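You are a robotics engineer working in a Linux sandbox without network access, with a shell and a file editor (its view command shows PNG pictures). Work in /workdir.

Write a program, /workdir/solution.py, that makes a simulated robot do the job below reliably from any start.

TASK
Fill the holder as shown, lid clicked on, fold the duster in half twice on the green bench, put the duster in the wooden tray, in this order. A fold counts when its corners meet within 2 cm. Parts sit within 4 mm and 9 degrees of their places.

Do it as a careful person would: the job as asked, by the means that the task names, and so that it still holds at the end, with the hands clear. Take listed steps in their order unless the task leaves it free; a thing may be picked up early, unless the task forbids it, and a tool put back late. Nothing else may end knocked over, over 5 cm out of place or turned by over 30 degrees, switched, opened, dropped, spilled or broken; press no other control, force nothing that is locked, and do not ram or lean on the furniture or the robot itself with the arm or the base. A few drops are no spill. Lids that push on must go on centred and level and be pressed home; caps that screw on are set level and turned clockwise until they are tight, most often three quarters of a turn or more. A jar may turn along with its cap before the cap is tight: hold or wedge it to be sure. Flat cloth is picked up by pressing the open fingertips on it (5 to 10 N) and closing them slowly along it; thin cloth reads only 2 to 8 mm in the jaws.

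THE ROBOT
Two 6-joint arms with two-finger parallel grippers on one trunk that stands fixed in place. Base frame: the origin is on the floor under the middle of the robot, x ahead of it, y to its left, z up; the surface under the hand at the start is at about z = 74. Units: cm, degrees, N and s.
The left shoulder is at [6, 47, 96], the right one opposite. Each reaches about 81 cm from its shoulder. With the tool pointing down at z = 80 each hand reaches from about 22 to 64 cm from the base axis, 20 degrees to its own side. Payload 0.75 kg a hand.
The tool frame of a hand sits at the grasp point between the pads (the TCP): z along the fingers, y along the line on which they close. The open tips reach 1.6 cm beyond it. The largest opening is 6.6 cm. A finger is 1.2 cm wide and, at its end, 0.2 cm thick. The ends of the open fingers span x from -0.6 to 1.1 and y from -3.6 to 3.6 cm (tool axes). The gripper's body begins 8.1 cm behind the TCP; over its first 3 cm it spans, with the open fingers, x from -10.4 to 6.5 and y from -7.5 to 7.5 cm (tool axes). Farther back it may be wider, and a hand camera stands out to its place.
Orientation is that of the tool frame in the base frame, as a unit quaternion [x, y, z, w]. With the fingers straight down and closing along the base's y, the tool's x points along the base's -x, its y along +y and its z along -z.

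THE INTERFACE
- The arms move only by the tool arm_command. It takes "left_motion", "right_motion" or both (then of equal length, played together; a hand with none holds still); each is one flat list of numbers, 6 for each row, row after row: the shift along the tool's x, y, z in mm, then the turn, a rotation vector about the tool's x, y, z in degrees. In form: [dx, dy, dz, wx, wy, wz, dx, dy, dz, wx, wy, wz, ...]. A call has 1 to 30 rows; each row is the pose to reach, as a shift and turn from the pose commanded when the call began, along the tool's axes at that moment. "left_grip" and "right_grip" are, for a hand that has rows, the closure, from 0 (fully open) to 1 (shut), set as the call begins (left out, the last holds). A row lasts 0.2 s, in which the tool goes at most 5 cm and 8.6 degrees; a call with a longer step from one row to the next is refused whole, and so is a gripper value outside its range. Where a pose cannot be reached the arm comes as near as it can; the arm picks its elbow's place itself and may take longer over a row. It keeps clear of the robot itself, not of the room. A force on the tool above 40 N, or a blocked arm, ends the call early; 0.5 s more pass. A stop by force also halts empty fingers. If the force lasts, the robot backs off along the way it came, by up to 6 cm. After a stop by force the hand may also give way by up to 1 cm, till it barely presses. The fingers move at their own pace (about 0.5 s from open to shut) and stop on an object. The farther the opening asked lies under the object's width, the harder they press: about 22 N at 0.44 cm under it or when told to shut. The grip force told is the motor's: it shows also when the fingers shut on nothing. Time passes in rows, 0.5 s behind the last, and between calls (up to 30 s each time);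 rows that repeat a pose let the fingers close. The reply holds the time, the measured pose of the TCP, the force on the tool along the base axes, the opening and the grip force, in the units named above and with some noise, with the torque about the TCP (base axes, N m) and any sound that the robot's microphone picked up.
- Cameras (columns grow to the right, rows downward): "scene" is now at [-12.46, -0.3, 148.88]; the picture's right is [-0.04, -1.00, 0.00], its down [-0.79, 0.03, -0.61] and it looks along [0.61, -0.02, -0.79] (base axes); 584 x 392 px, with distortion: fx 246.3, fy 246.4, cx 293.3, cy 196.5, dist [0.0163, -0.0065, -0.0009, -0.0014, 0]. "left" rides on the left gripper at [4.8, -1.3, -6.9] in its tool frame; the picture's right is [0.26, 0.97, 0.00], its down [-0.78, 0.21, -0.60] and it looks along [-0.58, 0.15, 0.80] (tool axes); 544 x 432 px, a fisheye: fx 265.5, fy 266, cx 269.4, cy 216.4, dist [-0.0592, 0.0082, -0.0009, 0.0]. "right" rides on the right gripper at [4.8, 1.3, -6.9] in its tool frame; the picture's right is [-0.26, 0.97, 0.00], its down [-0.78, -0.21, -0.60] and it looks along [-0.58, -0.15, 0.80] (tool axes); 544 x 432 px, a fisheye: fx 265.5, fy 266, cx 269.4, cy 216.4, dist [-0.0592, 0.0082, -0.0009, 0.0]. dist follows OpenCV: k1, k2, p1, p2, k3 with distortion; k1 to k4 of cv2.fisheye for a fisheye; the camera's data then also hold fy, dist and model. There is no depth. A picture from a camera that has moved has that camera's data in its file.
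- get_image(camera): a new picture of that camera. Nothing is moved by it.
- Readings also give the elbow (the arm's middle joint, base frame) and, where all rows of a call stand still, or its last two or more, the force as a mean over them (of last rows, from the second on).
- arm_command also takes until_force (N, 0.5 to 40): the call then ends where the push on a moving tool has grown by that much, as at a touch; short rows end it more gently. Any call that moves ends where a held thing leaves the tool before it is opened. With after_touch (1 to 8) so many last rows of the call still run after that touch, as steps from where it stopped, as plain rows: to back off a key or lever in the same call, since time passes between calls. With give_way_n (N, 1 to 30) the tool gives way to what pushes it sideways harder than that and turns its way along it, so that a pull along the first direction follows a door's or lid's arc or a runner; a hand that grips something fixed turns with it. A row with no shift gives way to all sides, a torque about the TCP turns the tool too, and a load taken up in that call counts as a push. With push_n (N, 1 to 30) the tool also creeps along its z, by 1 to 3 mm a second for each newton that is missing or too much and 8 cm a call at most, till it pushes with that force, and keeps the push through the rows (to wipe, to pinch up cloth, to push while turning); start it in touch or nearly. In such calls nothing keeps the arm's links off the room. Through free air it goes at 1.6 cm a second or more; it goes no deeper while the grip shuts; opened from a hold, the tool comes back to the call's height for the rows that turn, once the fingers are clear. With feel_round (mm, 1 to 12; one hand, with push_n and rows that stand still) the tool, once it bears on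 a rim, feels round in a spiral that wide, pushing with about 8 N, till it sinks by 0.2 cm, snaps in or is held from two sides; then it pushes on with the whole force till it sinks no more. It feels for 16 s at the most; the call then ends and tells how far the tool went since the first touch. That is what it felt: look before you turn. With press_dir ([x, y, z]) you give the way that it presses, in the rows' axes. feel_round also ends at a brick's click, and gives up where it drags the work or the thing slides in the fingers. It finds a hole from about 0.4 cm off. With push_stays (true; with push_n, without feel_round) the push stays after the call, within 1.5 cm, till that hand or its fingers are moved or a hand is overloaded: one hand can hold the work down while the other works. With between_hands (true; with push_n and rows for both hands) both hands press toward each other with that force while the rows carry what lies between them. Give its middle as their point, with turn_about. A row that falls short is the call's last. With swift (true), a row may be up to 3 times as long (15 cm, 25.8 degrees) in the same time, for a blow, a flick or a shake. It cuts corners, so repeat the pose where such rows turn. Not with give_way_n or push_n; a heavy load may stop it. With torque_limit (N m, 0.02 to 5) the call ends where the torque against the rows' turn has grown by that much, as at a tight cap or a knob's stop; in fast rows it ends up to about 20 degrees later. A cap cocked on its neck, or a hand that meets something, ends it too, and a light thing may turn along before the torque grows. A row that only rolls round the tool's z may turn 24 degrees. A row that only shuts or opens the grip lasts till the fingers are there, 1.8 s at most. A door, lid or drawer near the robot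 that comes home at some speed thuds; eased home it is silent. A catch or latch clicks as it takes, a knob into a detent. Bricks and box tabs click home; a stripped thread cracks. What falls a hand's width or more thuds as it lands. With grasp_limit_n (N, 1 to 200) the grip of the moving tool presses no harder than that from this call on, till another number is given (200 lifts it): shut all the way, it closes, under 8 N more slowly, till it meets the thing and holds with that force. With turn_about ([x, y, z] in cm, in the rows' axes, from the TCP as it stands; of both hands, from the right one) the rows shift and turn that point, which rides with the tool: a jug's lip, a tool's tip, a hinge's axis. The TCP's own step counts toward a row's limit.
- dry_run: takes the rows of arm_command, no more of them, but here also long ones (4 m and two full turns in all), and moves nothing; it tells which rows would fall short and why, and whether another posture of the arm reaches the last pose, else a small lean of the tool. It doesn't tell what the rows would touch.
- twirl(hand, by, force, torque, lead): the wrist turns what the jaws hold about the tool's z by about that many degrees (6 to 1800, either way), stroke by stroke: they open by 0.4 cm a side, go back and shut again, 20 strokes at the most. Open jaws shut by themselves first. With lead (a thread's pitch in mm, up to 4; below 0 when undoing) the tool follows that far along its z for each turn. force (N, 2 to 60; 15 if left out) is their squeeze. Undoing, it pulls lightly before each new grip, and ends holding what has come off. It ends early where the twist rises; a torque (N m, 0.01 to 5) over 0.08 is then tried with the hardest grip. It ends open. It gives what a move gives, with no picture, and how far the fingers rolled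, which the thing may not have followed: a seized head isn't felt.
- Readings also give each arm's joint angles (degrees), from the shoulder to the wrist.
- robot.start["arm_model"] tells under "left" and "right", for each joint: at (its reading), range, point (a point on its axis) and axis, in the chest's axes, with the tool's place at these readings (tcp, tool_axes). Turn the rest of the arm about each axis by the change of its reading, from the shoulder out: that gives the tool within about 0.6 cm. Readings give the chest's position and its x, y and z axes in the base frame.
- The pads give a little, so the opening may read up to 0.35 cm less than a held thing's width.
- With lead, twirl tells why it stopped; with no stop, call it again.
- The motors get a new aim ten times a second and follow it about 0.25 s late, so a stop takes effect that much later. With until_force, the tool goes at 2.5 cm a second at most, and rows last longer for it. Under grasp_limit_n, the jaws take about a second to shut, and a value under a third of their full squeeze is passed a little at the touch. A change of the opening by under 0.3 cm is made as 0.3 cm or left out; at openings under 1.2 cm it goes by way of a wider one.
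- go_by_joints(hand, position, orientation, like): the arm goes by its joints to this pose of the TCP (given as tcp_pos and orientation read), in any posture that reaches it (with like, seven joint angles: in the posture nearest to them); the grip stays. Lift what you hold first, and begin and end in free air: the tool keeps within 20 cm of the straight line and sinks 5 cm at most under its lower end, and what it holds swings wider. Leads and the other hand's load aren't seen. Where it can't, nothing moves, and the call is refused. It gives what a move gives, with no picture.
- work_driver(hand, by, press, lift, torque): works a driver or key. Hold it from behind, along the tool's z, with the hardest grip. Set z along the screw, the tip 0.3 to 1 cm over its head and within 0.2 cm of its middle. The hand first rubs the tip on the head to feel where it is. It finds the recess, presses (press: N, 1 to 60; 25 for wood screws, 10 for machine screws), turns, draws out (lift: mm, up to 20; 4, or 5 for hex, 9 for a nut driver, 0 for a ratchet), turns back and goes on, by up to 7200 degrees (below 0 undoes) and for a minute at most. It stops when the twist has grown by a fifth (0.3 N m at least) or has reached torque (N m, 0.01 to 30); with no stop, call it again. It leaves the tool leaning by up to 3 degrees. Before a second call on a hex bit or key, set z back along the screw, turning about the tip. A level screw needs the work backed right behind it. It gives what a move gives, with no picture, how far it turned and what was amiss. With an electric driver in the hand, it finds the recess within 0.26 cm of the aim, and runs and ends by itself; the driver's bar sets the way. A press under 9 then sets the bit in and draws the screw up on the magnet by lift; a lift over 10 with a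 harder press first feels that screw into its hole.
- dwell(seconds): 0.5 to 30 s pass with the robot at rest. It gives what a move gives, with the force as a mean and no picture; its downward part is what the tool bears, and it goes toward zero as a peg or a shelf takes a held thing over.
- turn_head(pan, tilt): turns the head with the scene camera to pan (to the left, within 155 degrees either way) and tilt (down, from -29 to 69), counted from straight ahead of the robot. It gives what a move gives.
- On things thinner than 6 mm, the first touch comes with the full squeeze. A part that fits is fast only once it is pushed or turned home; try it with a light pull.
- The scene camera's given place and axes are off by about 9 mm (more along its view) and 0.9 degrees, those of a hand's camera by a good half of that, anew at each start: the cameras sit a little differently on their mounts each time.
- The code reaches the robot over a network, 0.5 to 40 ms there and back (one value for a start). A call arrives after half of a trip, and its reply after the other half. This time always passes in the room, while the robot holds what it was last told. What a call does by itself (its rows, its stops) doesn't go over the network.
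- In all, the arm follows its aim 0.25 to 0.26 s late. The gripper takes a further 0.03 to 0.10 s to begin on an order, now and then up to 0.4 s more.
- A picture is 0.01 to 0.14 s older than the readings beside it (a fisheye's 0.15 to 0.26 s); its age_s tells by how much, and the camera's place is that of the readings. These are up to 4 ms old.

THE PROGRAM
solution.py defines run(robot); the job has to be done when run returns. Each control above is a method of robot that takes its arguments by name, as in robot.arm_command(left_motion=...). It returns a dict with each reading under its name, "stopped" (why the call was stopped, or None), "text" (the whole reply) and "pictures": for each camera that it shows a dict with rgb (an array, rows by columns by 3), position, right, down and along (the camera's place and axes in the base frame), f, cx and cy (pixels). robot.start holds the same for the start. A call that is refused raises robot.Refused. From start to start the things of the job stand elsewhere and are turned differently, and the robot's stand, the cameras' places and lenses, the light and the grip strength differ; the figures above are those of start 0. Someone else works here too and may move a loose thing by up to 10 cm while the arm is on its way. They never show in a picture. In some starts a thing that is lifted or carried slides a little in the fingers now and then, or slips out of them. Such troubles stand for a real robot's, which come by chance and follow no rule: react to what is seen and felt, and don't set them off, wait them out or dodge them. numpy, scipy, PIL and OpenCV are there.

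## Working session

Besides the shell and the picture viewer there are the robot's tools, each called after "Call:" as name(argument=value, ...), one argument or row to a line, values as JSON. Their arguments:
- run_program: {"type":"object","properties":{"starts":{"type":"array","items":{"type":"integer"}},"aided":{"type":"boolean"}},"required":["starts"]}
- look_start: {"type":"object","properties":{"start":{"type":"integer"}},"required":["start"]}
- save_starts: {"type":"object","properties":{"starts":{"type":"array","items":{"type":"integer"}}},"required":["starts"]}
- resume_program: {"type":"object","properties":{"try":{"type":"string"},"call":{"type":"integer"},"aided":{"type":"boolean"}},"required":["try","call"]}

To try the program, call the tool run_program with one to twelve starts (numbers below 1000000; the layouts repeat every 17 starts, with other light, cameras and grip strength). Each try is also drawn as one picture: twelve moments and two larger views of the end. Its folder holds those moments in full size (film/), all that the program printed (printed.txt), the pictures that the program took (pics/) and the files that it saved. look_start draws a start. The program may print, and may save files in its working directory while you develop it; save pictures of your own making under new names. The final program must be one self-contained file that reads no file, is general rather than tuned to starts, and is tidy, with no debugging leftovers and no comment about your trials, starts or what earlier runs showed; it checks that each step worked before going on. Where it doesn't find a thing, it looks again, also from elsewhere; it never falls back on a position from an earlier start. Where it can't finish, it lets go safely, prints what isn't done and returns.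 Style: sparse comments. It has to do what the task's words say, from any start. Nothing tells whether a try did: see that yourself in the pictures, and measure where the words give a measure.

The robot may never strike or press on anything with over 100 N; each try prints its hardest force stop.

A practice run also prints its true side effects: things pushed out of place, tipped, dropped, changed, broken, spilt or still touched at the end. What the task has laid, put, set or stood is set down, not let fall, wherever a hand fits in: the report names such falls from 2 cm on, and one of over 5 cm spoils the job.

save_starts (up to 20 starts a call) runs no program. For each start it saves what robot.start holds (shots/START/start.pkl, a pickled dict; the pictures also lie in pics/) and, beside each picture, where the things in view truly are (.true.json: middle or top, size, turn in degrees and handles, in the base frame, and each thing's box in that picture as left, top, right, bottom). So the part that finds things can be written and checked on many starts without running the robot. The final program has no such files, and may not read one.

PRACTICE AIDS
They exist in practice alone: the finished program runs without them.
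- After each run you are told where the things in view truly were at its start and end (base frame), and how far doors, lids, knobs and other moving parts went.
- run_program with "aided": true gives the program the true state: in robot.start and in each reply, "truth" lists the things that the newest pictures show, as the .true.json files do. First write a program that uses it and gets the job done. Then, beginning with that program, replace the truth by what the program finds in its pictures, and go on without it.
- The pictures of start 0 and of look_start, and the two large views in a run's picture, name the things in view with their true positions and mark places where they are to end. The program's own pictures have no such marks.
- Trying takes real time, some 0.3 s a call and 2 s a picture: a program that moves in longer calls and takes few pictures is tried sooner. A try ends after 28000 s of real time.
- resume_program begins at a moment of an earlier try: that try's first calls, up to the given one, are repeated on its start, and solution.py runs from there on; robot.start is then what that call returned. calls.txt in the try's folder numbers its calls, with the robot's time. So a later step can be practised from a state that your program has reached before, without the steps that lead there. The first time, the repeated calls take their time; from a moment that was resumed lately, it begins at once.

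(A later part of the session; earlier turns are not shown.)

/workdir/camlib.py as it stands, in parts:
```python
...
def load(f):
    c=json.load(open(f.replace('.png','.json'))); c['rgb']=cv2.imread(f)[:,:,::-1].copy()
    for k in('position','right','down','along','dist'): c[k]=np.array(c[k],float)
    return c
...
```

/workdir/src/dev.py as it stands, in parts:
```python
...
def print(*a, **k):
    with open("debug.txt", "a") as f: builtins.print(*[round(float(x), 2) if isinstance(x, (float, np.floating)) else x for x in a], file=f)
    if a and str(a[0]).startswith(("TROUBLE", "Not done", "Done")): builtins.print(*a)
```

```bash
cd /workdir && cat src/fill.py src/dev.py src/t_fill.py src/t_model.py lib.py
```

```text
# ---------------------------------------------------------------- filling the holder

FLOOR = 1.0
# Height of the fingertips above each part's foot, and the part's width there.
GRIPS = {"tin": (2.4, 5.2), "lid": (0.35, 5.7), "bottle": (4.4, 3.6), "brush": (6.8, 2.25),
         "pale stick": (4.1, 1.6), "dark stick": (4.1, 1.6)}
PAD = 0.3


class Filler:
    def __init__(self, cell):
        self.cell, self.rig, self.arm = cell, cell.rig, cell.rig.left
        self.named = {part.name: part for part in cell.parts}

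    @staticmethod
    def opening(part):
        return min(OPEN, GRIPS[part.name][1] + 1.7)

    @staticmethod
    def grasp(part, pose, yaw):
        R = downward(yaw)
        return Pose(pose.p + (GRIPS[part.name][0] + TIP) * UP - PAD * R[:, 0], R)

    def best_yaw(self, part, pose, yaws, liked, extra=()):
        """The turn of the hand that leaves it most room on its way down to the part at pose."""
        points, choices = hand_points(self.opening(part)), []
        for yaw in yaws:
            way = [self.grasp(part, pose, yaw).shifted(rise * UP) for rise in (0, 1.5, 3, 5, 8)]
            if all(self.arm.posture(step) is not None for step in (way[0], way[-1])):
                room = self.cell.clearance(way, points, part, *extra)
                choices.append((min(room, 1.5) - abs(yaw - liked) / 150, room, yaw))
        if not choices or max(choices)[1] < 0.1:
            raise Trouble(f"there is no room for the hand at the {part.name}")
        print("  yaw", max(choices))
        return max(choices)[2]

    def pick_yaw(self, part):
        if part.symmetry:
            yaws = wrap(heading(part.pose.R[:, 0]), 90) + np.arange(-180, 181, 90)
        else:
            yaws = np.arange(-170, 171, 10)
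        return self.best_yaw(part, part.pose, yaws, 40)

    def pick(self, part):
        cell, arm = self.cell, self.arm
        yaw = self.pick_yaw(part)
        rise = part.height - GRIPS[part.name][0] + 2.0
        self.rig.grip(arm, self.opening(part))
        cell.travel(arm, self.grasp(part, part.pose, yaw).shifted(rise * UP))
        for height in (0.0, None):
            pose = cell.refine(part, [cell.look(arm)], part.pose)
            if pose is None:
                return False
            part.pose = pose
            if part.symmetry:
                yaw += wrap(heading(pose.R[:, 0]) - yaw, 90)
            self.rig.go(arm, self.grasp(part, pose, yaw), within=0.15, step=1.5)
        self.rig.grip(arm, 0, grasp_limit_n=20)
        part.held = arm.pose.inverse() @ part.pose
        print("  width", arm.width, "held", part.held.p)
        return abs(arm.width - GRIPS[part.name][1] + 0.15) < 0.35

    def seat_pose(self, part, holder):
        if part.name == "lid":
            return holder @ self.cell.holder.pose.inverse() @ self.named["tin"].pose.shifted(3.3 * UP)
        x, y, _ = Holder.sockets[part.name]
        return holder @ Pose([x, y, FLOOR])

    def over(self, part, seat, rise, R):
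        """The tool pose, turned about as R, that holds the part upright at rise above its seat."""
        now = R @ part.held.R
        R = turn(np.degrees(np.cross(now[:, 2], seat.R[:, 2]))) @ R
        if part.symmetry:
            R = turn([0, 0, wrap(heading(seat.R[:, 0]) - heading((R @ part.held.R)[:, 0]), 90)]) @ R
        return Pose(seat.p + rise * UP - R @ part.held.p, R)

    def measure(self, part):
        """Sees how the part lies in the fingers, and where its seat is as the hand's camera has it."""
        cell, arm = self.cell, self.arm
        view = cell.look(arm)
        grip = part.held.inverse()([PAD, 0, TIP - 0.3])
        fit = Fit(part, [view], view.tool @ part.held, [0.25] * 3 + [4, 4, 4 if part.symmetry else 0.01], (8, 5, 3, 2, 2), pivot=grip)
        part.pose, part.held = fit.pose, view.tool.inverse() @ fit.pose
        holder = cell.holder.pose
        seen = Fit(cell.holder, [view], holder, [0.3] * 3 + [0.3] * 3, (6, 4, 2.5, 2), cell.bodies(cell.holder, cell.leaflet),
                   holder.inverse()(view.pose.p))
        seat = self.seat_pose(part, seen.pose if seen.support > 0.5 else holder)
        print("  measure sup %.2f %d %.2f %d" % (fit.support, fit.expected, seen.support, seen.expected), "held", part.held.p, (part.held.R[:2, 2] * 57.3),
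              "off", part.pose.p - seat.p, "drift", seat.p - self.seat_pose(part, holder).p, DEV(self, part))
        return seat

    def place(self, part):
        cell, arm, rig = self.cell, self.arm, self.rig
        seat = self.seat_pose(part, cell.holder.pose)
        depth = 0.9 if part.name == "lid" else Holder.height - FLOOR
        across = heading(cell.holder.pose.R[:, 1])
        yaws = across + (np.array([0, -180]) if part.symmetry else np.arange(-200, 61, 10))
        R = downward(self.best_yaw(part, seat, yaws, across))
        cell.travel(arm, self.over(part, seat, depth + 2.2, R), part)
        for attempt in range(4):
            for rise in (1.0, 0.35):
                seat = self.measure(part)
                rig.go(arm, self.over(part, seat, depth + rise, R))
            seat = self.measure(part)
            if np.hypot(*(part.pose.p - seat.p)[:2]) < 0.08 + 0.02 * attempt:
                rig.go(arm, self.over(part, seat, -0.25, R), step=0.5)
                print("  down", (arm.pose @ part.held).p - seat.p, arm.force)
                self.measure(part)
                if part.name == "lid":
                    r = rig.call("arm_command", left_motion=[0.0] * 6 * 15, push_n=22)
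                    print("  push", (arm.pose @ part.held).p - seat.p, arm.force, r["text"][-300:] if 0 else "")
                    self.measure(part)
                    break
                if (arm.pose @ part.held).p[2] - seat.p[2] < 0.5 * depth:
                    break
            rig.go(arm, self.over(part, seat, depth + 2.0, R))
        rig.grip(arm, self.opening(part))
        rig.go(arm, arm.pose.shifted((part.height - GRIPS[part.name][0] + 2.5) * UP), step=1.5)
        part.pose = seat
        view = cell.look(arm)
        fit = Fit(part, [view], seat, [0.3, 0.3, 0.5, 3, 3, 4 if part.symmetry else 0.01], (8, 5, 3, 2, 2), cell.bodies(part, cell.leaflet))
        print("  seated", round(fit.support, 2), fit.pose.p - seat.p, fit.pose.R[:2, 2] * 57.3, DEV(self, part))
        cell.seated.append(part)

    def fill(self):
        cell, arm = self.cell, self.arm
        views = cell.calibrate(arm, cell.holder, [(-8, 0, 26, 0, -20), (-10, 12, 22, -20, -10), (-20, 0, 20, 0, 0), (-10, -12, 22, 20, -10),
                                                  (-2, -4, 17, 80, 0), (-4, 4, 17, -60, 0)])
        cell.locate(cell.parts, views)
        for part in cell.parts:
            print(part.name, "#", cell.robot.n)
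            if part.pose is not None and self.pick(part):
                self.place(part)
            else:
                self.rig.grip(arm, OPEN)
                print("  FAILED to pick")


# ---- development only
import pickle, time
np.set_printoptions(precision=2, suppress=True, linewidth=200)


class Spy:
    def __init__(self, robot):
        self._r = robot; self.start = robot.start; self.Refused = robot.Refused
        self.log = []; self.truth = {}; self.n = 0; self.note(robot.start)

    def note(self, r):
        for t in r.get("truth") or []:
            self.truth[t["name"] + ("_top" if "top" in t else "")] = t

    def __getattr__(self, name):
        def f(**kw):
            r = getattr(self._r, name)(**kw); self.n += 1
            self.note(r)
            self.log.append((name, kw, {k: v for k, v in r.items() if k != "text"}))
            extra = {k: v for k, v in r.items() if v is not None and not k.startswith(("left_", "right_", "chest", "head", "left j", "right j")) and k not in ("t", "text", "truth", "pictures", "taken")}
            if extra: print("   #%d" % self.n, extra)
            return r
        return f

    def save(self):
        pickle.dump(dict(start=self.start, log=self.log), open("log.pkl", "wb"))


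import builtins
def print(*a, **k):
    with open("debug.txt", "a") as f: builtins.print(*[round(float(x), 2) if isinstance(x, (float, np.floating)) else x for x in a], file=f)
    if a and str(a[0]).startswith(("TROUBLE", "Not done", "Done")): builtins.print(*a)


NAMES = {'tin': 'polish tin', 'lid': 'red lid', 'bottle': 'lemon oil bottle', 'brush': 'round wax brush', 'pale stick': 'pale filler stick', 'dark stick': 'dark filler stick'}


def DEV(f, part):
    T = f.cell.robot.truth
    if NAMES[part.name] not in T or "green bench_top" not in T: return "#%d" % f.cell.robot.n
    t = T[NAMES[part.name]]; b = T["green bench_top"]["top"]
    x, y, _ = Holder.sockets.get(part.name, Holder.sockets["tin"])
    return "#%d true %s tilt %s" % (f.cell.robot.n, np.array(t["centre"]) - [b[0] - 10 + x, b[1] + 34 + y, 74 + part.height / 2], t.get("tilt"))


def run(robot):
    spy = Spy(robot)
    try:
        cell = Cell(spy)
        cell.take_stock()
        Filler(cell).fill()
        cell.park(cell.rig.left)
        cell.calibrate(cell.rig.right, cell.tray, [(-4, 0, 26, 0, -10), (-4, 10, 22, -40, 0), (-4, -10, 22, 40, 0), (0, 4, 20, -90, 0), (-16, 0, 16, 0, 15)])
    except Trouble as e:
        print("TROUBLE", e)
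    finally:
        spy.save()


def run(robot):
    spy = Spy(robot); tags = []
    try:
        cell = Cell(spy); cell.take_stock(); f = Filler(cell); arm = f.arm
        views = cell.calibrate(arm, cell.holder, [(-8, 0, 26, 0, -20), (-10, 12, 22, -20, -10), (-20, 0, 20, 0, 0), (-10, -12, 22, 20, -10), (-2, -4, 17, 80, 0), (-4, 4, 17, -60, 0)])
        cell.calibrate(cell.rig.right, cell.tray, [(-4, 0, 26, 0, -10), (-4, 10, 22, -40, 0), (-4, -10, 22, 40, 0), (0, 4, 20, -90, 0), (-16, 0, 16, 0, 15), (-14, 0, 8, 30, 0), (5, 0, 9, 0, 0), (0, 5, 9, 90, 0)])
        cell.park(cell.rig.right)
        cell.locate(cell.parts, views); pts = hand_points(OPEN)
        for part in cell.parts:
            for yaws, back, rise, lean in [(range(-90, 1, 15), 0, 0.4, 0), (range(30, 121, 15), 0, 0.4, 0), (range(-40, 60, 20), 0, 3, 0),
                                           (range(-60, 0, 10), 0, 0.5, 30), (range(10, 90, 10), 0, 0.5, 30), (range(-30, 90, 10), 4, 0, 45), (range(60, 120, 10), 2, 4, -15)]:
                for yaw in yaws:
                    R = downward(yaw, lean); pose = Pose(part.pose.p + (GRIPS[part.name][0] + TIP + rise) * UP - back * R[:, 2], R)
                    way = [pose.shifted(k * UP) for k in (0, 2, 4, 7, 10)]
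                    if all(arm.posture(w) is not None for w in way) and cell.clearance(way, pts, part) > 1.2 and cell.clearance(way, pts) > 0.35 and pose(pts)[:, 2].min() > 74.6:
                        try: cell.travel(arm, pose.shifted(6 * UP))
                        except Trouble: continue
                        cell.rig.go(arm, pose, within=.2); cell.look(arm); tags.append((part.name, spy.n)); cell.rig.go(arm, pose.shifted(7 * UP)); break
    except Trouble as e:
        print("TROUBLE", e)
    finally:
        pickle.dump(tags, open("tags.pkl", "wb")); spy.save()
import pickle,json,sys,os
for f in os.environ.get('MODS','core vision survey cell fill').split():
    exec(compile(open(f'/workdir/src/{f}.py').read(),f'/workdir/src/{f}.py','exec'))
np.set_printoptions(precision=2,suppress=True,linewidth=200)
def draw(view,bodies,sc=2,box=None,gamma=.8):
    im=cv2.resize((255*(view.lens['rgb']/255.)**gamma).astype(np.uint8),None,fx=sc,fy=sc,interpolation=2)
    cv2.drawContours(im,cv2.findContours(cv2.resize(view.free,None,fx=sc,fy=sc,interpolation=0),1,1)[0],-1,(255,0,255),1)
    for b,pose in bodies:
        l,px,ac,w,n=match_edges(b,pose,view,2,[])
        for u in view.project(pose(b.contour(pose.inverse()(view.pose.p))[:,:3]))*sc+(sc-1)/2: cv2.circle(im,(int(u[0]*16),int(u[1]*16)),10,(0,255,255),-1,16,4)
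    if box: im=im[int(box[1]*sc):int(box[3]*sc),int(box[0]*sc):int(box[2]*sc)]
    return im
def sheet(ims,cols,name='pics/a.png'):
    ims=list(ims)
    while len(ims)%cols: ims.append(ims[0]*0)
    cv2.imwrite(name,np.vstack([np.hstack(ims[i:i+cols]) for i in range(0,len(ims),cols)])[:,:,::-1])
def truth(s):
    T={}
    for c in ['scene','left','right']:
        for t in json.load(open(f'/workdir/shots/{s%17}/pics/000_{c}.true.json'))['things']: T[t['name']+('_top' if 'top' in t else '')]=t
    return T
NAMES={'tin':'polish tin','lid':'red lid','bottle':'lemon oil bottle','brush':'round wax brush','pale stick':'pale filler stick','dark stick':'dark filler stick'}
class Replay:
    class Refused(Exception): pass
    def __init__(s,d):
        L=pickle.load(open(d+'/log.pkl','rb'));s.start=L['start'];s.log=L['log'];s.n=0;s.truth={};s.extra=L.get('extra')
    def __getattr__(s,name):
        def f(**kw):
            nm,k,r=s.log[s.n];s.n+=1;assert nm==name,(nm,name,s.n);return r
        return f
def DEV(*a): return ''
def view_at(cell,n):
    log=cell.robot.log
    r=next(log[i][2] for i in range(n-1,-1,-1) if 'left_tcp_pos' in log[i][2])
    for a in cell.rig.arms:
        a.q=np.array(r[a.side+'_joint angles'])[JOINTS];a.read(r)
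    (c,p),=log[n-1][2]['pictures'].items()
    v=View(p,None if c=='scene' else getattr(cell.rig,c))
    if c=='scene': v.pose=cell.survey.head_pose(v)
    return v
def truth_at(cell,n):
    T={}
    for r in [cell.robot.start]+[l[2] for l in cell.robot.log[:n]]:
        for t in r.get('truth') or []: T[t['name']+('_top' if 'top' in t else '')]=t
    return T
```

View /workdir/start0/pics/000_scene.png

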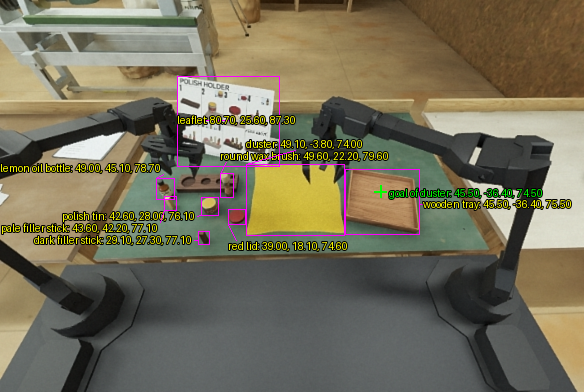

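```bash
cd /workdir && cat show.py t10.py t3.py tab.py; python tab.py; ls runs runs/012_start12 runs/012_start12/film
```

```text
import sys,pickle,cv2,numpy as np
# show.py rundir cols scale n1 n2 ...  (call numbers of get_image; ranges a-b; optional camera filter cam=left)
d=sys.argv[1];cols=int(sys.argv[2]);sc=float(sys.argv[3]);L=pickle.load(open(d+'/log.pkl','rb'))['log']
ns=[];cam=None
for a in sys.argv[4:]:
    if a.startswith('cam='): cam=a[4:].split(',')
    elif '-' in a: x,y=a.split('-');ns+=range(int(x),min(int(y),len(L))+1)
    else: ns.append(int(a))
o=[]
for n in ns:
    for c,p in L[n-1][2].get('pictures',{}).items():
        if cam and c not in cam: continue
        im=p['rgb'][:,:,::-1]
        if c=='scene': im=cv2.resize(im[80:296,130:402],None,fx=2,fy=2,interpolation=2)
        im=cv2.resize(im,None,fx=sc,fy=sc,interpolation=3 if sc<1 else 2);cv2.putText(im,f'{n} {c}',(3,14),0,.5,(255,255,0),1);o.append(im)
while len(o)%cols:o.append(o[0]*0)
cv2.imwrite('pics/a.png',np.vstack([np.hstack(o[i:i+cols]) for i in range(0,len(o),cols)]))
from lib import *
c=Cell(Replay('runs/011_start0'));c.take_stock();f=Filler(c)
V=c.calibrate(f.arm,c.holder,[(-8, 0, 26, 0, -20), (-10, 12, 22, -20, -10), (-20, 0, 20, 0, 0), (-10, -12, 22, 20, -10),(-2, -4, 17, 80, 0), (-4, 4, 17, -60, 0)])
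c.locate(c.parts,V);ims=[]
for name,n in(('tin',25),('lid',53),('brush',67),('dark stick',97),('bottle',90),('tin',19)):
    v=view_at(c,n);p=f.named[name];pose=Fit(p,[v],p.pose,[.5,.5,.01,.01,.01,5],(8,5,3,2,2)).pose
    u=v.project(pose([0,0,p.height*.6]));w=110 if n not in(90,19) else 73.3;x,y=int(u[0]-w),int(max(0,u[1]-w))
    ims.append(draw(v,[(p,pose)],300/w,(x,y,x+2*w,y+2*w),gamma=.6)[:598,:598])
sheet(ims,3)
from lib import *
import lib
G=[]  # groups: (arm, views)
for s in range(17):
    st=pickle.load(open(f'shots/{s}/start.pkl','rb'))
    for side in('left','right'):
        arm=Arm(st,side);vs=[View(st['pictures'][side],arm)]
        if side=='left' and s in(0,9,14):
            L=pickle.load(open(f'runs/004_start{s}/log.pkl','rb'))
            C=[(i,p) for c,i,p in L['pics'] if c=='left']
            for i,p in C[32:35]+[C[5],C[12],C[20]]:
                arm.read(L['log'][i][3]); vs.append(View(p,arm))
        G.append((s,side,arm,vs))
P0=np.array([[*a,*b] for a,b,_ in FINGER_LINES],float)
INW=[c for _,_,c in FINGER_LINES]
def setlines(P): FINGER_LINES[:]=[(tuple(p[:3]),tuple(p[3:]),c) for p,c in zip(P,INW)]
def pts(P,w):
    o=[]
    for side in(-1,1):
        for k,p in enumerate(P):
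            n=int(5*np.linalg.norm(P0[k,3:]-P0[k,:3]))
            a,b=(np.array([x,side*(y+w/2),z]) for x,y,z in(p[:3],p[3:]))
            o.append(a+np.outer((np.arange(n)+1)/(n+1),b-a))
    return np.vstack(o)
class FF(Fingers):
    def __init__(s,P,w):
        setlines(P0);super().__init__(w);s.edges[:,:3]=pts(P,w)
def eye(arm,d): return Pose(arm.mount.p+d[:3],turn(d[3:])@arm.mount.R)
P=P0.copy();P[1,3:]=(1.9,1.85,-2.8);D=np.zeros((len(G),6))
for g,(s,side,arm,vs) in enumerate(G):
    v=vs[0];F=FF(P,v.width);best=None
    for dz in(-.8,0,.8):
        for dx in (-.5,0,.5):
            f=Fit(F,[v],v.tool.shifted(v.tool.R@[dx,0,dz]),[.5,.5,.6,.4,.4,.4],(25,15,8,4,2,2),pivot=arm.mount.p)
            if best is None or f.support>best.support: best=f
    e=best.pose.inverse()@v.pose;D[g]=np.r_[e.p-arm.mount.p,turn_of(e.R@arm.mount.R.T)]
free=[(0,0),(0,1),(0,3),(0,4),(1,0),(1,1),(1,3),(1,4),(2,1),(2,4),(2,2),(2,5)]
for it,reach in enumerate([8,6,5,4,3,3,2,2,2]):
    M=[]
    for g,(s,side,arm,vs) in enumerate(G):
        for v in vs:
            v.pose=eye(arm,D[g]);F=FF(P,v.width)
            l,px,ac,w,n=match_edges(F,Pose(),v,reach,[])
            idx=np.linalg.norm(l[:,None]-F.edges[None,:,:3],axis=2).argmin(1)
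            M.append((g,v,idx,px,ac,w))
    def res(m,P,d):
        g,v,idx,px,ac,w=m;v.pose=eye(G[g][2],d);return ((v.project(pts(P,v.width)[idx])-px)*ac).sum(1)
    for _ in range(3):
        n=len(free)+D.size;H=np.zeros((n,n));b=np.zeros(n);R=[]
        for m in M:
            g=m[0];r=res(m,P,D[g]);J=[];R.append(r)
            for ij in free:
                Q=P.copy();Q[ij]+=1e-3;J.append((res(m,Q,D[g])-r)/1e-3)
            for e in np.eye(6): J.append((res(m,P,D[g]+1e-3*e)-r)/1e-3)
            J=np.array(J).T;W=m[5]/(1+(r/max(.5,reach/4))**2)/1.;c=np.r_[np.arange(len(free)),len(free)+6*g+np.arange(6)]
            H[np.ix_(c,c)]+=J.T@(J*W[:,None]);b[c]+=J.T@(W*r)
        pw=np.r_[[1/.3**2]*10,[1/.002**2]*2,np.tile(1/np.array([.4,.4,.5,.5,.5,.5])**2,len(G))]
        x=-np.linalg.solve(H+np.diag(pw),b+pw*np.r_[[P[ij]-P0[ij] for ij in free],D.ravel()])
        for k,ij in enumerate(free):P[ij]+=x[k]
        D+=x[len(free):].reshape(-1,6)
    R=np.concatenate(R);print(it,np.median(abs(R)),(abs(R)<1).mean())
np.set_printoptions(precision=3)
print(P)
for (s,side,_,_),d in zip(G,D): print(s,side,d)
print(D[::2].mean(0),D[1::2].mean(0),D.std(0))
ims=[]
for g in (18,30,10):
  for v in G[g][3][:3 if g==18 else 1]:
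    v.pose=eye(G[g][2],D[g]);ims.append(draw(v,[(FF(P,v.width),Pose())],2,gamma=.5,box=(40,100,500,330)))
sheet(ims[:1]+ims[2:],2)
import json,pickle,numpy as np
for s in range(17):
    T={}
    for c in ['scene','left','right']:
        for t in json.load(open(f'shots/{s}/pics/000_{c}.true.json'))['things']:
            T[t['name']+('_top' if 'top' in t else '')]=t
    st=pickle.load(open(f'shots/{s}/start.pkl','rb'))
    print('==',s,st['left_tcp_pos'],st['right_tcp_pos'],st['head pan, tilt'] if 'head pan, tilt' in st else st['text'].split('\n')[-1], st['pictures']['scene']['position'])
    for n,t in T.items():
        print('  ',n,t.get('centre',t.get('top')),t.get('size'),t.get('yaw'),t.get('corners',''))
== 0 [38.72, 29.69, 97.55] [33.87, -9.55, 99.29] [-2.1, 52.5] [-12.46  -0.3  148.88]
   polish tin [42.6, 28.0, 76.1] [5.2, 5.2, 4.2] -127.0 
   lemon oil bottle [49.0, 45.1, 78.7] [3.6, 3.6, 9.4] 162.0 
   round wax brush [49.6, 22.2, 79.6] [2.8, 2.8, 11.2] -173.0 
   pale filler stick [43.6, 42.2, 77.1] [1.6, 1.6, 6.2] 76.0 
   dark filler stick [29.1, 27.3, 77.1] [1.6, 1.6, 6.2] -91.0 
   red lid [39.0, 18.1, 74.6] [5.7, 5.7, 1.2] 103.0 
   duster [49.1, -3.8, 74.0] None None [[65.7, -21.0, 74.1], [65.8, 13.4, 74.1], [31.6, 14.1, 74.1], [31.5, -20.2, 74.1]]
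   green bench_top [65.0, -3.0, 74.0] [128.0, 80.0] -90.0 
   wooden tray_top [45.5, -36.4, 74.5] [23.6, 23.6] -105.0 
   wooden tray [45.5, -36.4, 75.5] [25.0, 25.0, 3.0] -105.0 
   leaflet [80.7, 25.6, 87.3] [42.0, 19.3, 26.5] -107.0 
== 1 [34.88, 23.14, 105.28] [27.21, -9.68, 107.1] [16.1, 52.7] [-12.8    2.28 148.84]
   polish tin [43.2, 41.5, 76.1] [5.2, 5.2, 4.2] 173.0 
   lemon oil bottle [53.6, 24.0, 78.7] [3.6, 3.6, 9.4] 21.0 
   round wax brush [43.6, 18.5, 79.6] [2.8, 2.8, 11.2] 106.0 
   pale filler stick [43.3, 31.1, 77.1] [1.6, 1.6, 6.2] -120.0 
   dark filler stick [36.4, 28.2, 77.1] [1.6, 1.6, 6.2] -25.0 
   red lid [35.8, 20.1, 74.6] [5.7, 5.7, 1.2] -146.0 
   duster [55.4, -4.8, 74.0] None None [[72.5, -21.5, 74.1], [71.6, 12.8, 74.1], [37.5, 12.7, 74.1], [38.3, -21.7, 74.1]]
   green bench_top [70.0, -8.0, 74.0] [128.0, 80.0] -90.0 
   wooden tray_top [57.9, -45.8, 74.5] [23.6, 23.6] -88.0 
== 2 [34.93, 22.97, 102.08] [33.56, -10.91, 99.59] [-1.0, 45.9] [-11.75  -0.17 149.86]
   polish tin [53.2, 21.0, 76.1] [5.2, 5.2, 4.2] 99.0 
   lemon oil bottle [38.3, 22.6, 78.7] [3.6, 3.6, 9.4] 89.0 
   round wax brush [40.6, 45.1, 79.6] [2.8, 2.8, 11.2] -74.0 
   pale filler stick [47.9, 21.5, 77.1] [1.6, 1.6, 6.2] 169.0 
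   dark filler stick [48.9, 38.5, 77.1] [1.6, 1.6, 6.2] 12.0 
   red lid [37.9, 31.0, 74.6] [5.7, 5.7, 1.2] 60.0 
   duster [56.7, -9.5, 74.0] None None [[73.6, -26.3, 74.1], [73.1, 8.0, 74.1], [38.9, 8.1, 74.1], [39.5, -26.3, 74.1]]
   green bench_top [70.0, -8.0, 74.0] [128.0, 80.0] -90.0 
   wooden tray_top [47.2, -46.2, 74.5] [23.6, 23.6] -80.0 
== 3 [35.29, 37.52, 99.42] [35.05, 1.07, 95.15] [-0.5, 60.3] [-1.3430e+01 -6.0000e-02  1.4781e+02]
   polish tin [36.4, 29.0, 76.1] [5.2, 5.2, 4.2] -5.0 
   lemon oil bottle [26.7, 48.6, 78.7] [3.6, 3.6, 9.4] 24.0 
   round wax brush [24.7, 40.5, 79.6] [2.8, 2.8, 11.2] -137.0 
   pale filler stick [30.2, 33.5, 77.1] [1.6, 1.6, 6.2] -83.0 
   dark filler stick [39.6, 57.8, 77.1] [1.6, 1.6, 6.2] -53.0 
   red lid [27.3, 26.4, 74.6] [5.7, 5.7, 1.2] 106.0 
   duster [39.9, 1.3, 74.0] None None [[58.1, -14.1, 74.1], [54.8, 20.0, 74.1], [20.8, 17.4, 74.1], [24.1, -16.8, 74.1]]
   green bench_top [60.0, 2.0, 74.0] [128.0, 80.0] -90.0 
   wooden tray [47.4, -35.8, 75.5] [25.0, 25.0, 3.0] -75.0 
== 4 [36.51, 20.23, 101.61] [28.22, -5.95, 107.76] [-0.7, 47.1] [-1.1870e+01 -1.0000e-01  1.4967e+02]
   polish tin [45.1, 20.2, 76.1] [5.2, 5.2, 4.2] 174.0 
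   lemon oil bottle [28.2, 36.7, 78.7] [3.6, 3.6, 9.4] 114.0 
   round wax brush [55.0, 48.4, 79.6] [2.8, 2.8, 11.2] 48.0 
   pale filler stick [42.3, 38.7, 77.1] [1.6, 1.6, 6.2] -110.0 
   dark filler stick [47.3, 27.7, 77.1] [1.6, 1.6, 6.2] 65.0 
   red lid [36.2, 23.6, 74.6] [5.7, 5.7, 1.2] 104.0 
   duster [43.7, -6.0, 74.0] None None [[60.7, 10.7, 74.1], [26.7, 12.4, 74.1], [25.7, -22.0, 74.1], [59.9, -23.5, 74.1]]
   green bench_top [65.0, -3.0, 74.0] [128.0, 80.0] -90.0 
   wooden tray_top [55.1, -39.1, 74.5] [23.6, 23.6] -94.0 
== 5 [28.1, 6.73, 105.73] [30.42, -18.05, 107.59] [3.9, 40.4] [-11.27   0.65 150.74]
   polish tin [44.1, 8.6, 76.1] [5.2, 5.2, 4.2] 127.0 
   lemon oil bottle [52.2, 24.5, 78.7] [3.6, 3.6, 9.4] 74.0 
   round wax brush [38.4, 35.4, 79.6] [2.8, 2.8, 11.2] 77.0 
   pale filler stick [51.1, 16.3, 77.1] [1.6, 1.6, 6.2] -40.0 
   dark filler stick [38.1, 15.2, 77.1] [1.6, 1.6, 6.2] -160.0 
   red lid [41.0, 26.1, 74.6] [5.7, 5.7, 1.2] -126.0 
   duster [49.4, -19.0, 74.0] None None [[66.5, -2.2, 74.1], [32.3, -0.7, 74.1], [31.5, -35.0, 74.1], [65.6, -36.5, 74.1]]
   green bench_top [70.0, -18.0, 74.0] [128.0, 80.0] -90.0 
   wooden tray_top [45.8, -51.6, 74.5] [23.6, 23.6] -97.0 
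== 6 [38.93, 27.84, 98.4] [34.1, -8.73, 98.95] [-2.8, 48.6] [-12.04  -0.42 149.45]
   polish tin [36.8, 20.0, 76.1] [5.2, 5.2, 4.2] -139.0 
   lemon oil bottle [41.1, 50.0, 78.7] [3.6, 3.6, 9.4] -65.0 
   round wax brush [36.8, 40.2, 79.6] [2.8, 2.8, 11.2] -2.0 
   pale filler stick [35.2, 29.8, 77.1] [1.6, 1.6, 6.2] 56.0 
   dark filler stick [26.9, 17.9, 77.1] [1.6, 1.6, 6.2] 130.0 
   red lid [44.6, 35.4, 74.6] [5.7, 5.7, 1.2] -28.0 
   duster [49.3, -4.4, 74.0] None None [[66.8, 12.0, 74.1], [32.7, 14.3, 74.1], [31.0, -20.0, 74.1], [65.1, -22.3, 74.1]]
   green bench_top [65.0, -3.0, 74.0] [128.0, 80.0] -90.0 
   wooden tray_top [52.8, -41.4, 74.5] [23.6, 23.6] -63.0 
   wooden tray [52.8, -41.4, 75.5] [25.0, 25.0, 3.0] -63.0 
== 7 [36.18, 20.93, 102.24] [33.23, -11.85, 103.33] [-6.5, 63.3] [-13.9   -0.77 147.44]
   polish tin [41.7, 12.3, 76.1] [5.2, 5.2, 4.2] 31.0 
   lemon oil bottle [36.5, 31.3, 78.7] [3.6, 3.6, 9.4] -80.0 
   round wax brush [49.4, 38.6, 79.6] [2.8, 2.8, 11.2] 31.0 
   pale filler stick [48.8, 17.7, 77.1] [1.6, 1.6, 6.2] -63.0 
   dark filler stick [40.7, 42.2, 77.1] [1.6, 1.6, 6.2] 78.0 
   red lid [29.4, 21.4, 74.6] [5.7, 5.7, 1.2] -35.0 
   duster [45.6, -12.7, 74.0] None None [[64.0, 2.6, 74.1], [30.1, 7.0, 74.1], [26.4, -27.2, 74.1], [60.3, -31.5, 74.1]]
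   green bench_top [65.0, -13.0, 74.0] [128.0, 80.0] -90.0 
   wooden tray_top [41.0, -50.3, 74.5] [23.6, 23.6] -83.0 
   leaflet [76.7, 17.8, 87.3] [42.0, 19.3, 26.5] -96.0 
== 8 [34.9, 22.98, 101.22] [34.88, -4.66, 102.7] [-1.2, 45.7] [-11.73  -0.18 149.89]
   polish tin [40.7, 20.7, 76.1] [5.2, 5.2, 4.2] -104.0 
   lemon oil bottle [41.3, 39.5, 78.7] [3.6, 3.6, 9.4] -97.0 
   round wax brush [49.6, 29.5, 79.6] [2.8, 2.8, 11.2] 103.0 
   pale filler stick [37.8, 32.3, 77.1] [1.6, 1.6, 6.2] 117.0 
   dark filler stick [56.9, 46.0, 77.1] [1.6, 1.6, 6.2] -82.0 
   red lid [29.5, 40.2, 74.6] [5.7, 5.7, 1.2] 76.0 
   duster [47.6, -4.9, 74.0] None None [[64.6, 11.8, 74.1], [30.5, 13.4, 74.1], [29.7, -20.9, 74.1], [63.8, -22.4, 74.1]]
   green bench_top [65.0, -3.0, 74.0] [128.0, 80.0] -90.0 
   wooden tray_top [55.9, -43.3, 74.5] [23.6, 23.6] -63.0 
== 9 [44.46, 31.05, 98.18] [34.35, -7.67, 100.05] [-2.9, 47.2] [-11.89  -0.45 149.65]
   polish tin [40.1, 29.4, 76.1] [5.2, 5.2, 4.2] 36.0 
   lemon oil bottle [41.5, 17.8, 78.7] [3.6, 3.6, 9.4] 180.0 
   round wax brush [41.0, 39.8, 79.6] [2.8, 2.8, 11.2] -85.0 
   pale filler stick [32.5, 30.5, 77.1] [1.6, 1.6, 6.2] -55.0 
   dark filler stick [47.7, 43.1, 77.1] [1.6, 1.6, 6.2] 42.0 
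   red lid [41.7, 47.8, 74.6] [5.7, 5.7, 1.2] 80.0 
   duster [44.3, -3.4, 74.0] None None [[62.2, -19.3, 74.1], [59.7, 15.0, 74.1], [25.5, 13.2, 74.1], [28.0, -21.1, 74.1]]
   green bench_top [65.0, -3.0, 74.0] [128.0, 80.0] -90.0 
   wooden tray_top [55.9, -44.2, 74.5] [23.6, 23.6] -75.0 
== 10 [31.67, 15.82, 104.21] [32.8, -13.07, 104.98] [6.2, 45.6] [-11.78   0.97 149.91]
   polish tin [39.9, 10.6, 76.1] [5.2, 5.2, 4.2] 103.0 
   lemon oil bottle [42.5, 20.4, 78.7] [3.6, 3.6, 9.4] 161.0 
   round wax brush [31.6, 20.5, 79.6] [2.8, 2.8, 11.2] 103.0 
   pale filler stick [33.5, 12.0, 77.1] [1.6, 1.6, 6.2] -106.0 
   dark filler stick [31.2, 25.6, 77.1] [1.6, 1.6, 6.2] -178.0 
   red lid [32.7, 31.7, 74.6] [5.7, 5.7, 1.2] -170.0 
   duster [47.2, -11.3, 74.0] None None [[65.1, 4.6, 74.1], [31.1, 7.9, 74.1], [28.5, -26.4, 74.1], [62.5, -29.7, 74.1]]
   green bench_top [65.0, -13.0, 74.0] [128.0, 80.0] -90.0 
   wooden tray_top [47.5, -51.8, 74.5] [23.6, 23.6] -89.0 
== 11 [39.59, 27.8, 107.17] [28.41, -4.86, 108.08] [2.6, 50.4] [-12.23   0.39 149.17]
   polish tin [35.1, 24.8, 76.1] [5.2, 5.2, 4.2] 22.0 
   lemon oil bottle [48.4, 53.8, 78.7] [3.6, 3.6, 9.4] 93.0 
   round wax brush [30.6, 33.6, 79.6] [2.8, 2.8, 11.2] 143.0 
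   pale filler stick [44.1, 39.8, 77.1] [1.6, 1.6, 6.2] 136.0 
   dark filler stick [49.9, 26.8, 77.1] [1.6, 1.6, 6.2] 64.0 
   red lid [42.7, 46.4, 74.6] [5.7, 5.7, 1.2] 31.0 
   duster [42.2, 2.1, 74.0] None None [[58.6, -15.2, 74.1], [59.1, 19.1, 74.1], [24.9, 20.2, 74.1], [24.5, -14.2, 74.1]]
   green bench_top [65.0, 2.0, 74.0] [128.0, 80.0] -90.0 
   wooden tray_top [51.3, -38.0, 74.5] [23.6, 23.6] -67.0 
   leaflet [70.9, 42.9, 87.3] [42.0, 19.3, 26.5] -92.0 
== 12 [37.74, 32.23, 100.73] [34.44, -7.09, 101.43] [-2.1, 62.7] [-13.78  -0.25 147.51]
   polish tin [27.4, 36.7, 76.1] [5.2, 5.2, 4.2] -134.0 
   lemon oil bottle [26.7, 26.8, 78.7] [3.6, 3.6, 9.4] 75.0 
   round wax brush [38.6, 44.1, 79.6] [2.8, 2.8, 11.2] 120.0 
   pale filler stick [32.4, 51.0, 77.1] [1.6, 1.6, 6.2] -79.0 
   dark filler stick [37.2, 35.7, 77.1] [1.6, 1.6, 6.2] 15.0 
   red lid [31.7, 19.6, 74.6] [5.7, 5.7, 1.2] 16.0 
   duster [40.2, -0.9, 74.0] None None [[57.2, 15.8, 74.1], [23.2, 17.5, 74.1], [22.2, -16.9, 74.1], [56.4, -18.5, 74.1]]
   green bench_top [60.0, -3.0, 74.0] [128.0, 80.0] -90.0 
   wooden tray_top [51.3, -44.4, 74.5] [23.6, 23.6] -96.0 
== 13 [31.95, 27.06, 108.18] [35.01, -2.1, 100.06] [1.6, 51.7] [-12.37   0.23 148.98]
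   polish tin [45.0, 33.1, 76.1] [5.2, 5.2, 4.2] -153.0 
   lemon oil bottle [44.9, 61.3, 78.7] [3.6, 3.6, 9.4] 135.0 
   round wax brush [48.6, 40.9, 79.6] [2.8, 2.8, 11.2] -35.0 
   pale filler stick [49.1, 54.9, 77.1] [1.6, 1.6, 6.2] -142.0 
   dark filler stick [36.3, 27.8, 77.1] [1.6, 1.6, 6.2] -67.0 
   red lid [33.7, 49.2, 74.6] [5.7, 5.7, 1.2] 39.0 
   duster [43.5, 4.9, 74.0] None None [[61.0, 21.2, 74.1], [26.9, 23.7, 74.1], [25.1, -10.6, 74.1], [59.2, -13.1, 74.1]]
   green bench_top [65.0, 7.0, 74.0] [128.0, 80.0] -90.0 
   wooden tray_top [48.6, -33.5, 74.5] [23.6, 23.6] -78.0 
   wooden tray [48.6, -33.5, 75.5] [25.0, 25.0, 3.0] -78.0 
== 14 [34.49, 23.67, 105.58] [28.41, -4.33, 107.18] [-0.4, 54.0] [-1.2630e+01 -5.0000e-02  1.4866e+02]
   polish tin [42.9, 17.9, 76.1] [5.2, 5.2, 4.2] -173.0 
   lemon oil bottle [39.8, 43.7, 78.7] [3.6, 3.6, 9.4] 147.0 
   round wax brush [44.9, 34.7, 79.6] [2.8, 2.8, 11.2] -68.0 
   pale filler stick [45.1, 24.0, 77.1] [1.6, 1.6, 6.2] -115.0 
   dark filler stick [28.2, 32.2, 77.1] [1.6, 1.6, 6.2] -125.0 
   red lid [37.4, 34.0, 74.6] [5.7, 5.7, 1.2] -174.0 
   duster [47.0, -3.1, 74.0] None None [[63.5, -20.3, 74.1], [63.8, 14.0, 74.1], [29.7, 14.9, 74.1], [29.4, -19.5, 74.1]]
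   green bench_top [65.0, -3.0, 74.0] [128.0, 80.0] -90.0 
   wooden tray_top [44.2, -36.3, 74.5] [23.6, 23.6] -78.0 
== 15 [31.37, 16.54, 105.89] [32.44, -13.92, 100.25] [0.2, 44.9] [-1.1660e+01  2.0000e-02  1.5002e+02]
   polish tin [50.6, 19.8, 76.1] [5.2, 5.2, 4.2] -44.0 
   lemon oil bottle [49.5, 37.3, 78.7] [3.6, 3.6, 9.4] -25.0 
   round wax brush [45.6, 43.9, 79.6] [2.8, 2.8, 11.2] 40.0 
   pale filler stick [42.0, 25.2, 77.1] [1.6, 1.6, 6.2] -129.0 
   dark filler stick [47.6, 12.2, 77.1] [1.6, 1.6, 6.2] -66.0 
   red lid [37.2, 17.6, 74.6] [5.7, 5.7, 1.2] 103.0 
   duster [49.2, -9.6, 74.1] None None [[66.3, 7.0, 74.1], [32.3, 8.8, 74.1], [31.2, -25.4, 74.1], [64.7, -26.2, 76.4]]
   green bench_top [70.0, -8.0, 74.0] [128.0, 80.0] -90.0 
   wooden tray_top [56.8, -42.1, 74.5] [23.6, 23.6] -72.0 
== 16 [30.73, 17.65, 106.61] [28.33, -5.55, 107.98] [-2.1, 40.2] [-11.25  -0.35 150.77]
   polish tin [29.6, 44.4, 76.1] [5.2, 5.2, 4.2] -161.0 
   lemon oil bottle [31.5, 35.6, 78.7] [3.6, 3.6, 9.4] 123.0 
   round wax brush [39.4, 25.9, 79.6] [2.8, 2.8, 11.2] -45.0 
   pale filler stick [62.4, 42.0, 77.1] [1.6, 1.6, 6.2] -164.0 
   dark filler stick [51.9, 11.2, 77.1] [1.6, 1.6, 6.2] -22.0 
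   red lid [40.8, 16.4, 74.6] [5.7, 5.7, 1.2] -148.0 
   duster [47.0, -8.1, 74.0] None None [[63.5, -25.3, 74.1], [63.7, 9.0, 74.1], [29.7, 9.9, 74.1], [29.4, -24.5, 74.1]]
   green bench_top [65.0, -8.0, 74.0] [128.0, 80.0] -90.0 
   wooden tray_top [50.7, -43.2, 74.5] [23.6, 23.6] -99.0 
runs:
002_start1
003_start0
004_start0
004_start14
004_start9
005_start14
006_start14
007_start0
007_start9
008_start0
009_start0
010_start0
011_start0
012_start12
012_start3

runs/012_start12:
calls.txt
debug.txt
film
film.png
log.pkl
pics
printed.txt
solution.py
tags.pkl

runs/012_start12/film:
00_0s.png
01_22s.png
02_45s.png
03_74s.png
04_99s.png
05_136s.png
06_166s.png
07_205s.png
08_241s.png
09_302s.png
10_358s.png
11_437s.png
```

```bash
cd /workdir && python - <<'E'
import pickle,numpy as np
L=pickle.load(open('runs/012_start12/log.pkl','rb'))['log'];T=pickle.load(open('runs/012_start12/tags.pkl','rb'))
print(T)
for n in range(54,62):
    nm,k,r=L[n-1]
    print(n,nm,len(k.get('left_motion',[]))//6,np.round(k.get('left_motion',[0]*6)[-6:],1),r.get('left_tcp_pos'),r.get('left_wrist_force'),r.get('left_wrist_torque'),r.get('left_joint angles'),r.get('stopped'))
E
python show.py runs/012_start12 4 0.6 45-80 cam=left
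```

```text
[('tin', 41), ('tin', 45), ('lid', 50), ('lid', 59), ('lid', 64), ('lid', 68), ('lid', 72), ('lid', 78), ('bottle', 82), ('bottle', 90), ('bottle', 94), ('bottle', 100), ('brush', 106), ('brush', 110), ('brush', 114), ('brush', 118), ('brush', 122), ('brush', 128), ('brush', 135), ('pale stick', 143), ('pale stick', 147), ('pale stick', 152), ('pale stick', 156), ('pale stick', 162), ('pale stick', 167), ('pale stick', 175), ('dark stick', 180), ('dark stick', 184), ('dark stick', 189), ('dark stick', 194), ('dark stick', 203), ('dark stick', 209)]
54 arm_command 5 [ 0.6 -4.7 59.4  0.3 -0.1 -0.1] [32.45, 20.51, 76.89] [-2.7, 2.9, 10.7] [0.09, 0.49, -0.14] [44.1, 27.3, 0.0, 113.0, 2.6, 42.0, 140.1] None
55 arm_command 4 [-0.1 -0.1  3.5  0.1  0.2 -0.3] [32.47, 20.53, 76.88] [-4.4, 6.6, 18.8] [0.13, 0.75, -0.18] [44.0, 27.1, 0.0, 113.3, 2.9, 41.4, 140.4] None
56 arm_command 4 [-0.8  0.6  3.9 -0.1 -0.3  0.1] [32.48, 20.51, 76.88] [-3.1, 6.4, 23.6] [-0.01, 0.81, -0.16] [44.0, 27.1, 0.0, 113.3, 2.8, 41.4, 140.5] None
57 arm_command 4 [-1.   0.7  3.9 -0.2 -0.3  0. ] [32.51, 20.5, 76.9] [-4.8, 6.4, 30.5] [0.17, 1.13, -0.24] [44.1, 27.1, 0.0, 113.3, 2.6, 41.3, 140.5] None
58 arm_command 4 [-1.1  0.9  4.2 -0.3 -0.3 -0.1] [32.5, 20.47, 76.92] [-1.5, 1.5, 7.6] [0.0, 0.32, -0.05] [44.1, 27.1, 0.0, 113.4, 2.7, 41.2, 140.4] stopped in row 3 (left hand): the force on the tool passed its limit at 43 N (the readings are from after the stop); the commanded pose is now the measured one
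59 get_image 0 [0 0 0 0 0 0] None None None None None
60 arm_command 6 [ -0.7   4.8 -63.7  -0.6  -0.4   0.2] [32.31, 20.59, 83.1] [0.9, -0.5, -0.4] [-0.02, 0.05, 0.01] [44.1, 18.8, 0.0, 111.6, 2.4, 52.2, 141.0] None
61 arm_command 29 [  0.4   1.4 -17.3   0.2   0.2 130.3] [32.27, 20.45, 85.13] [1.6, -0.3, 0.5] [-0.04, -0.03, 0.01] [44.1, 16.4, 0.0, 110.6, 2.7, 55.4, 10.3] None
```

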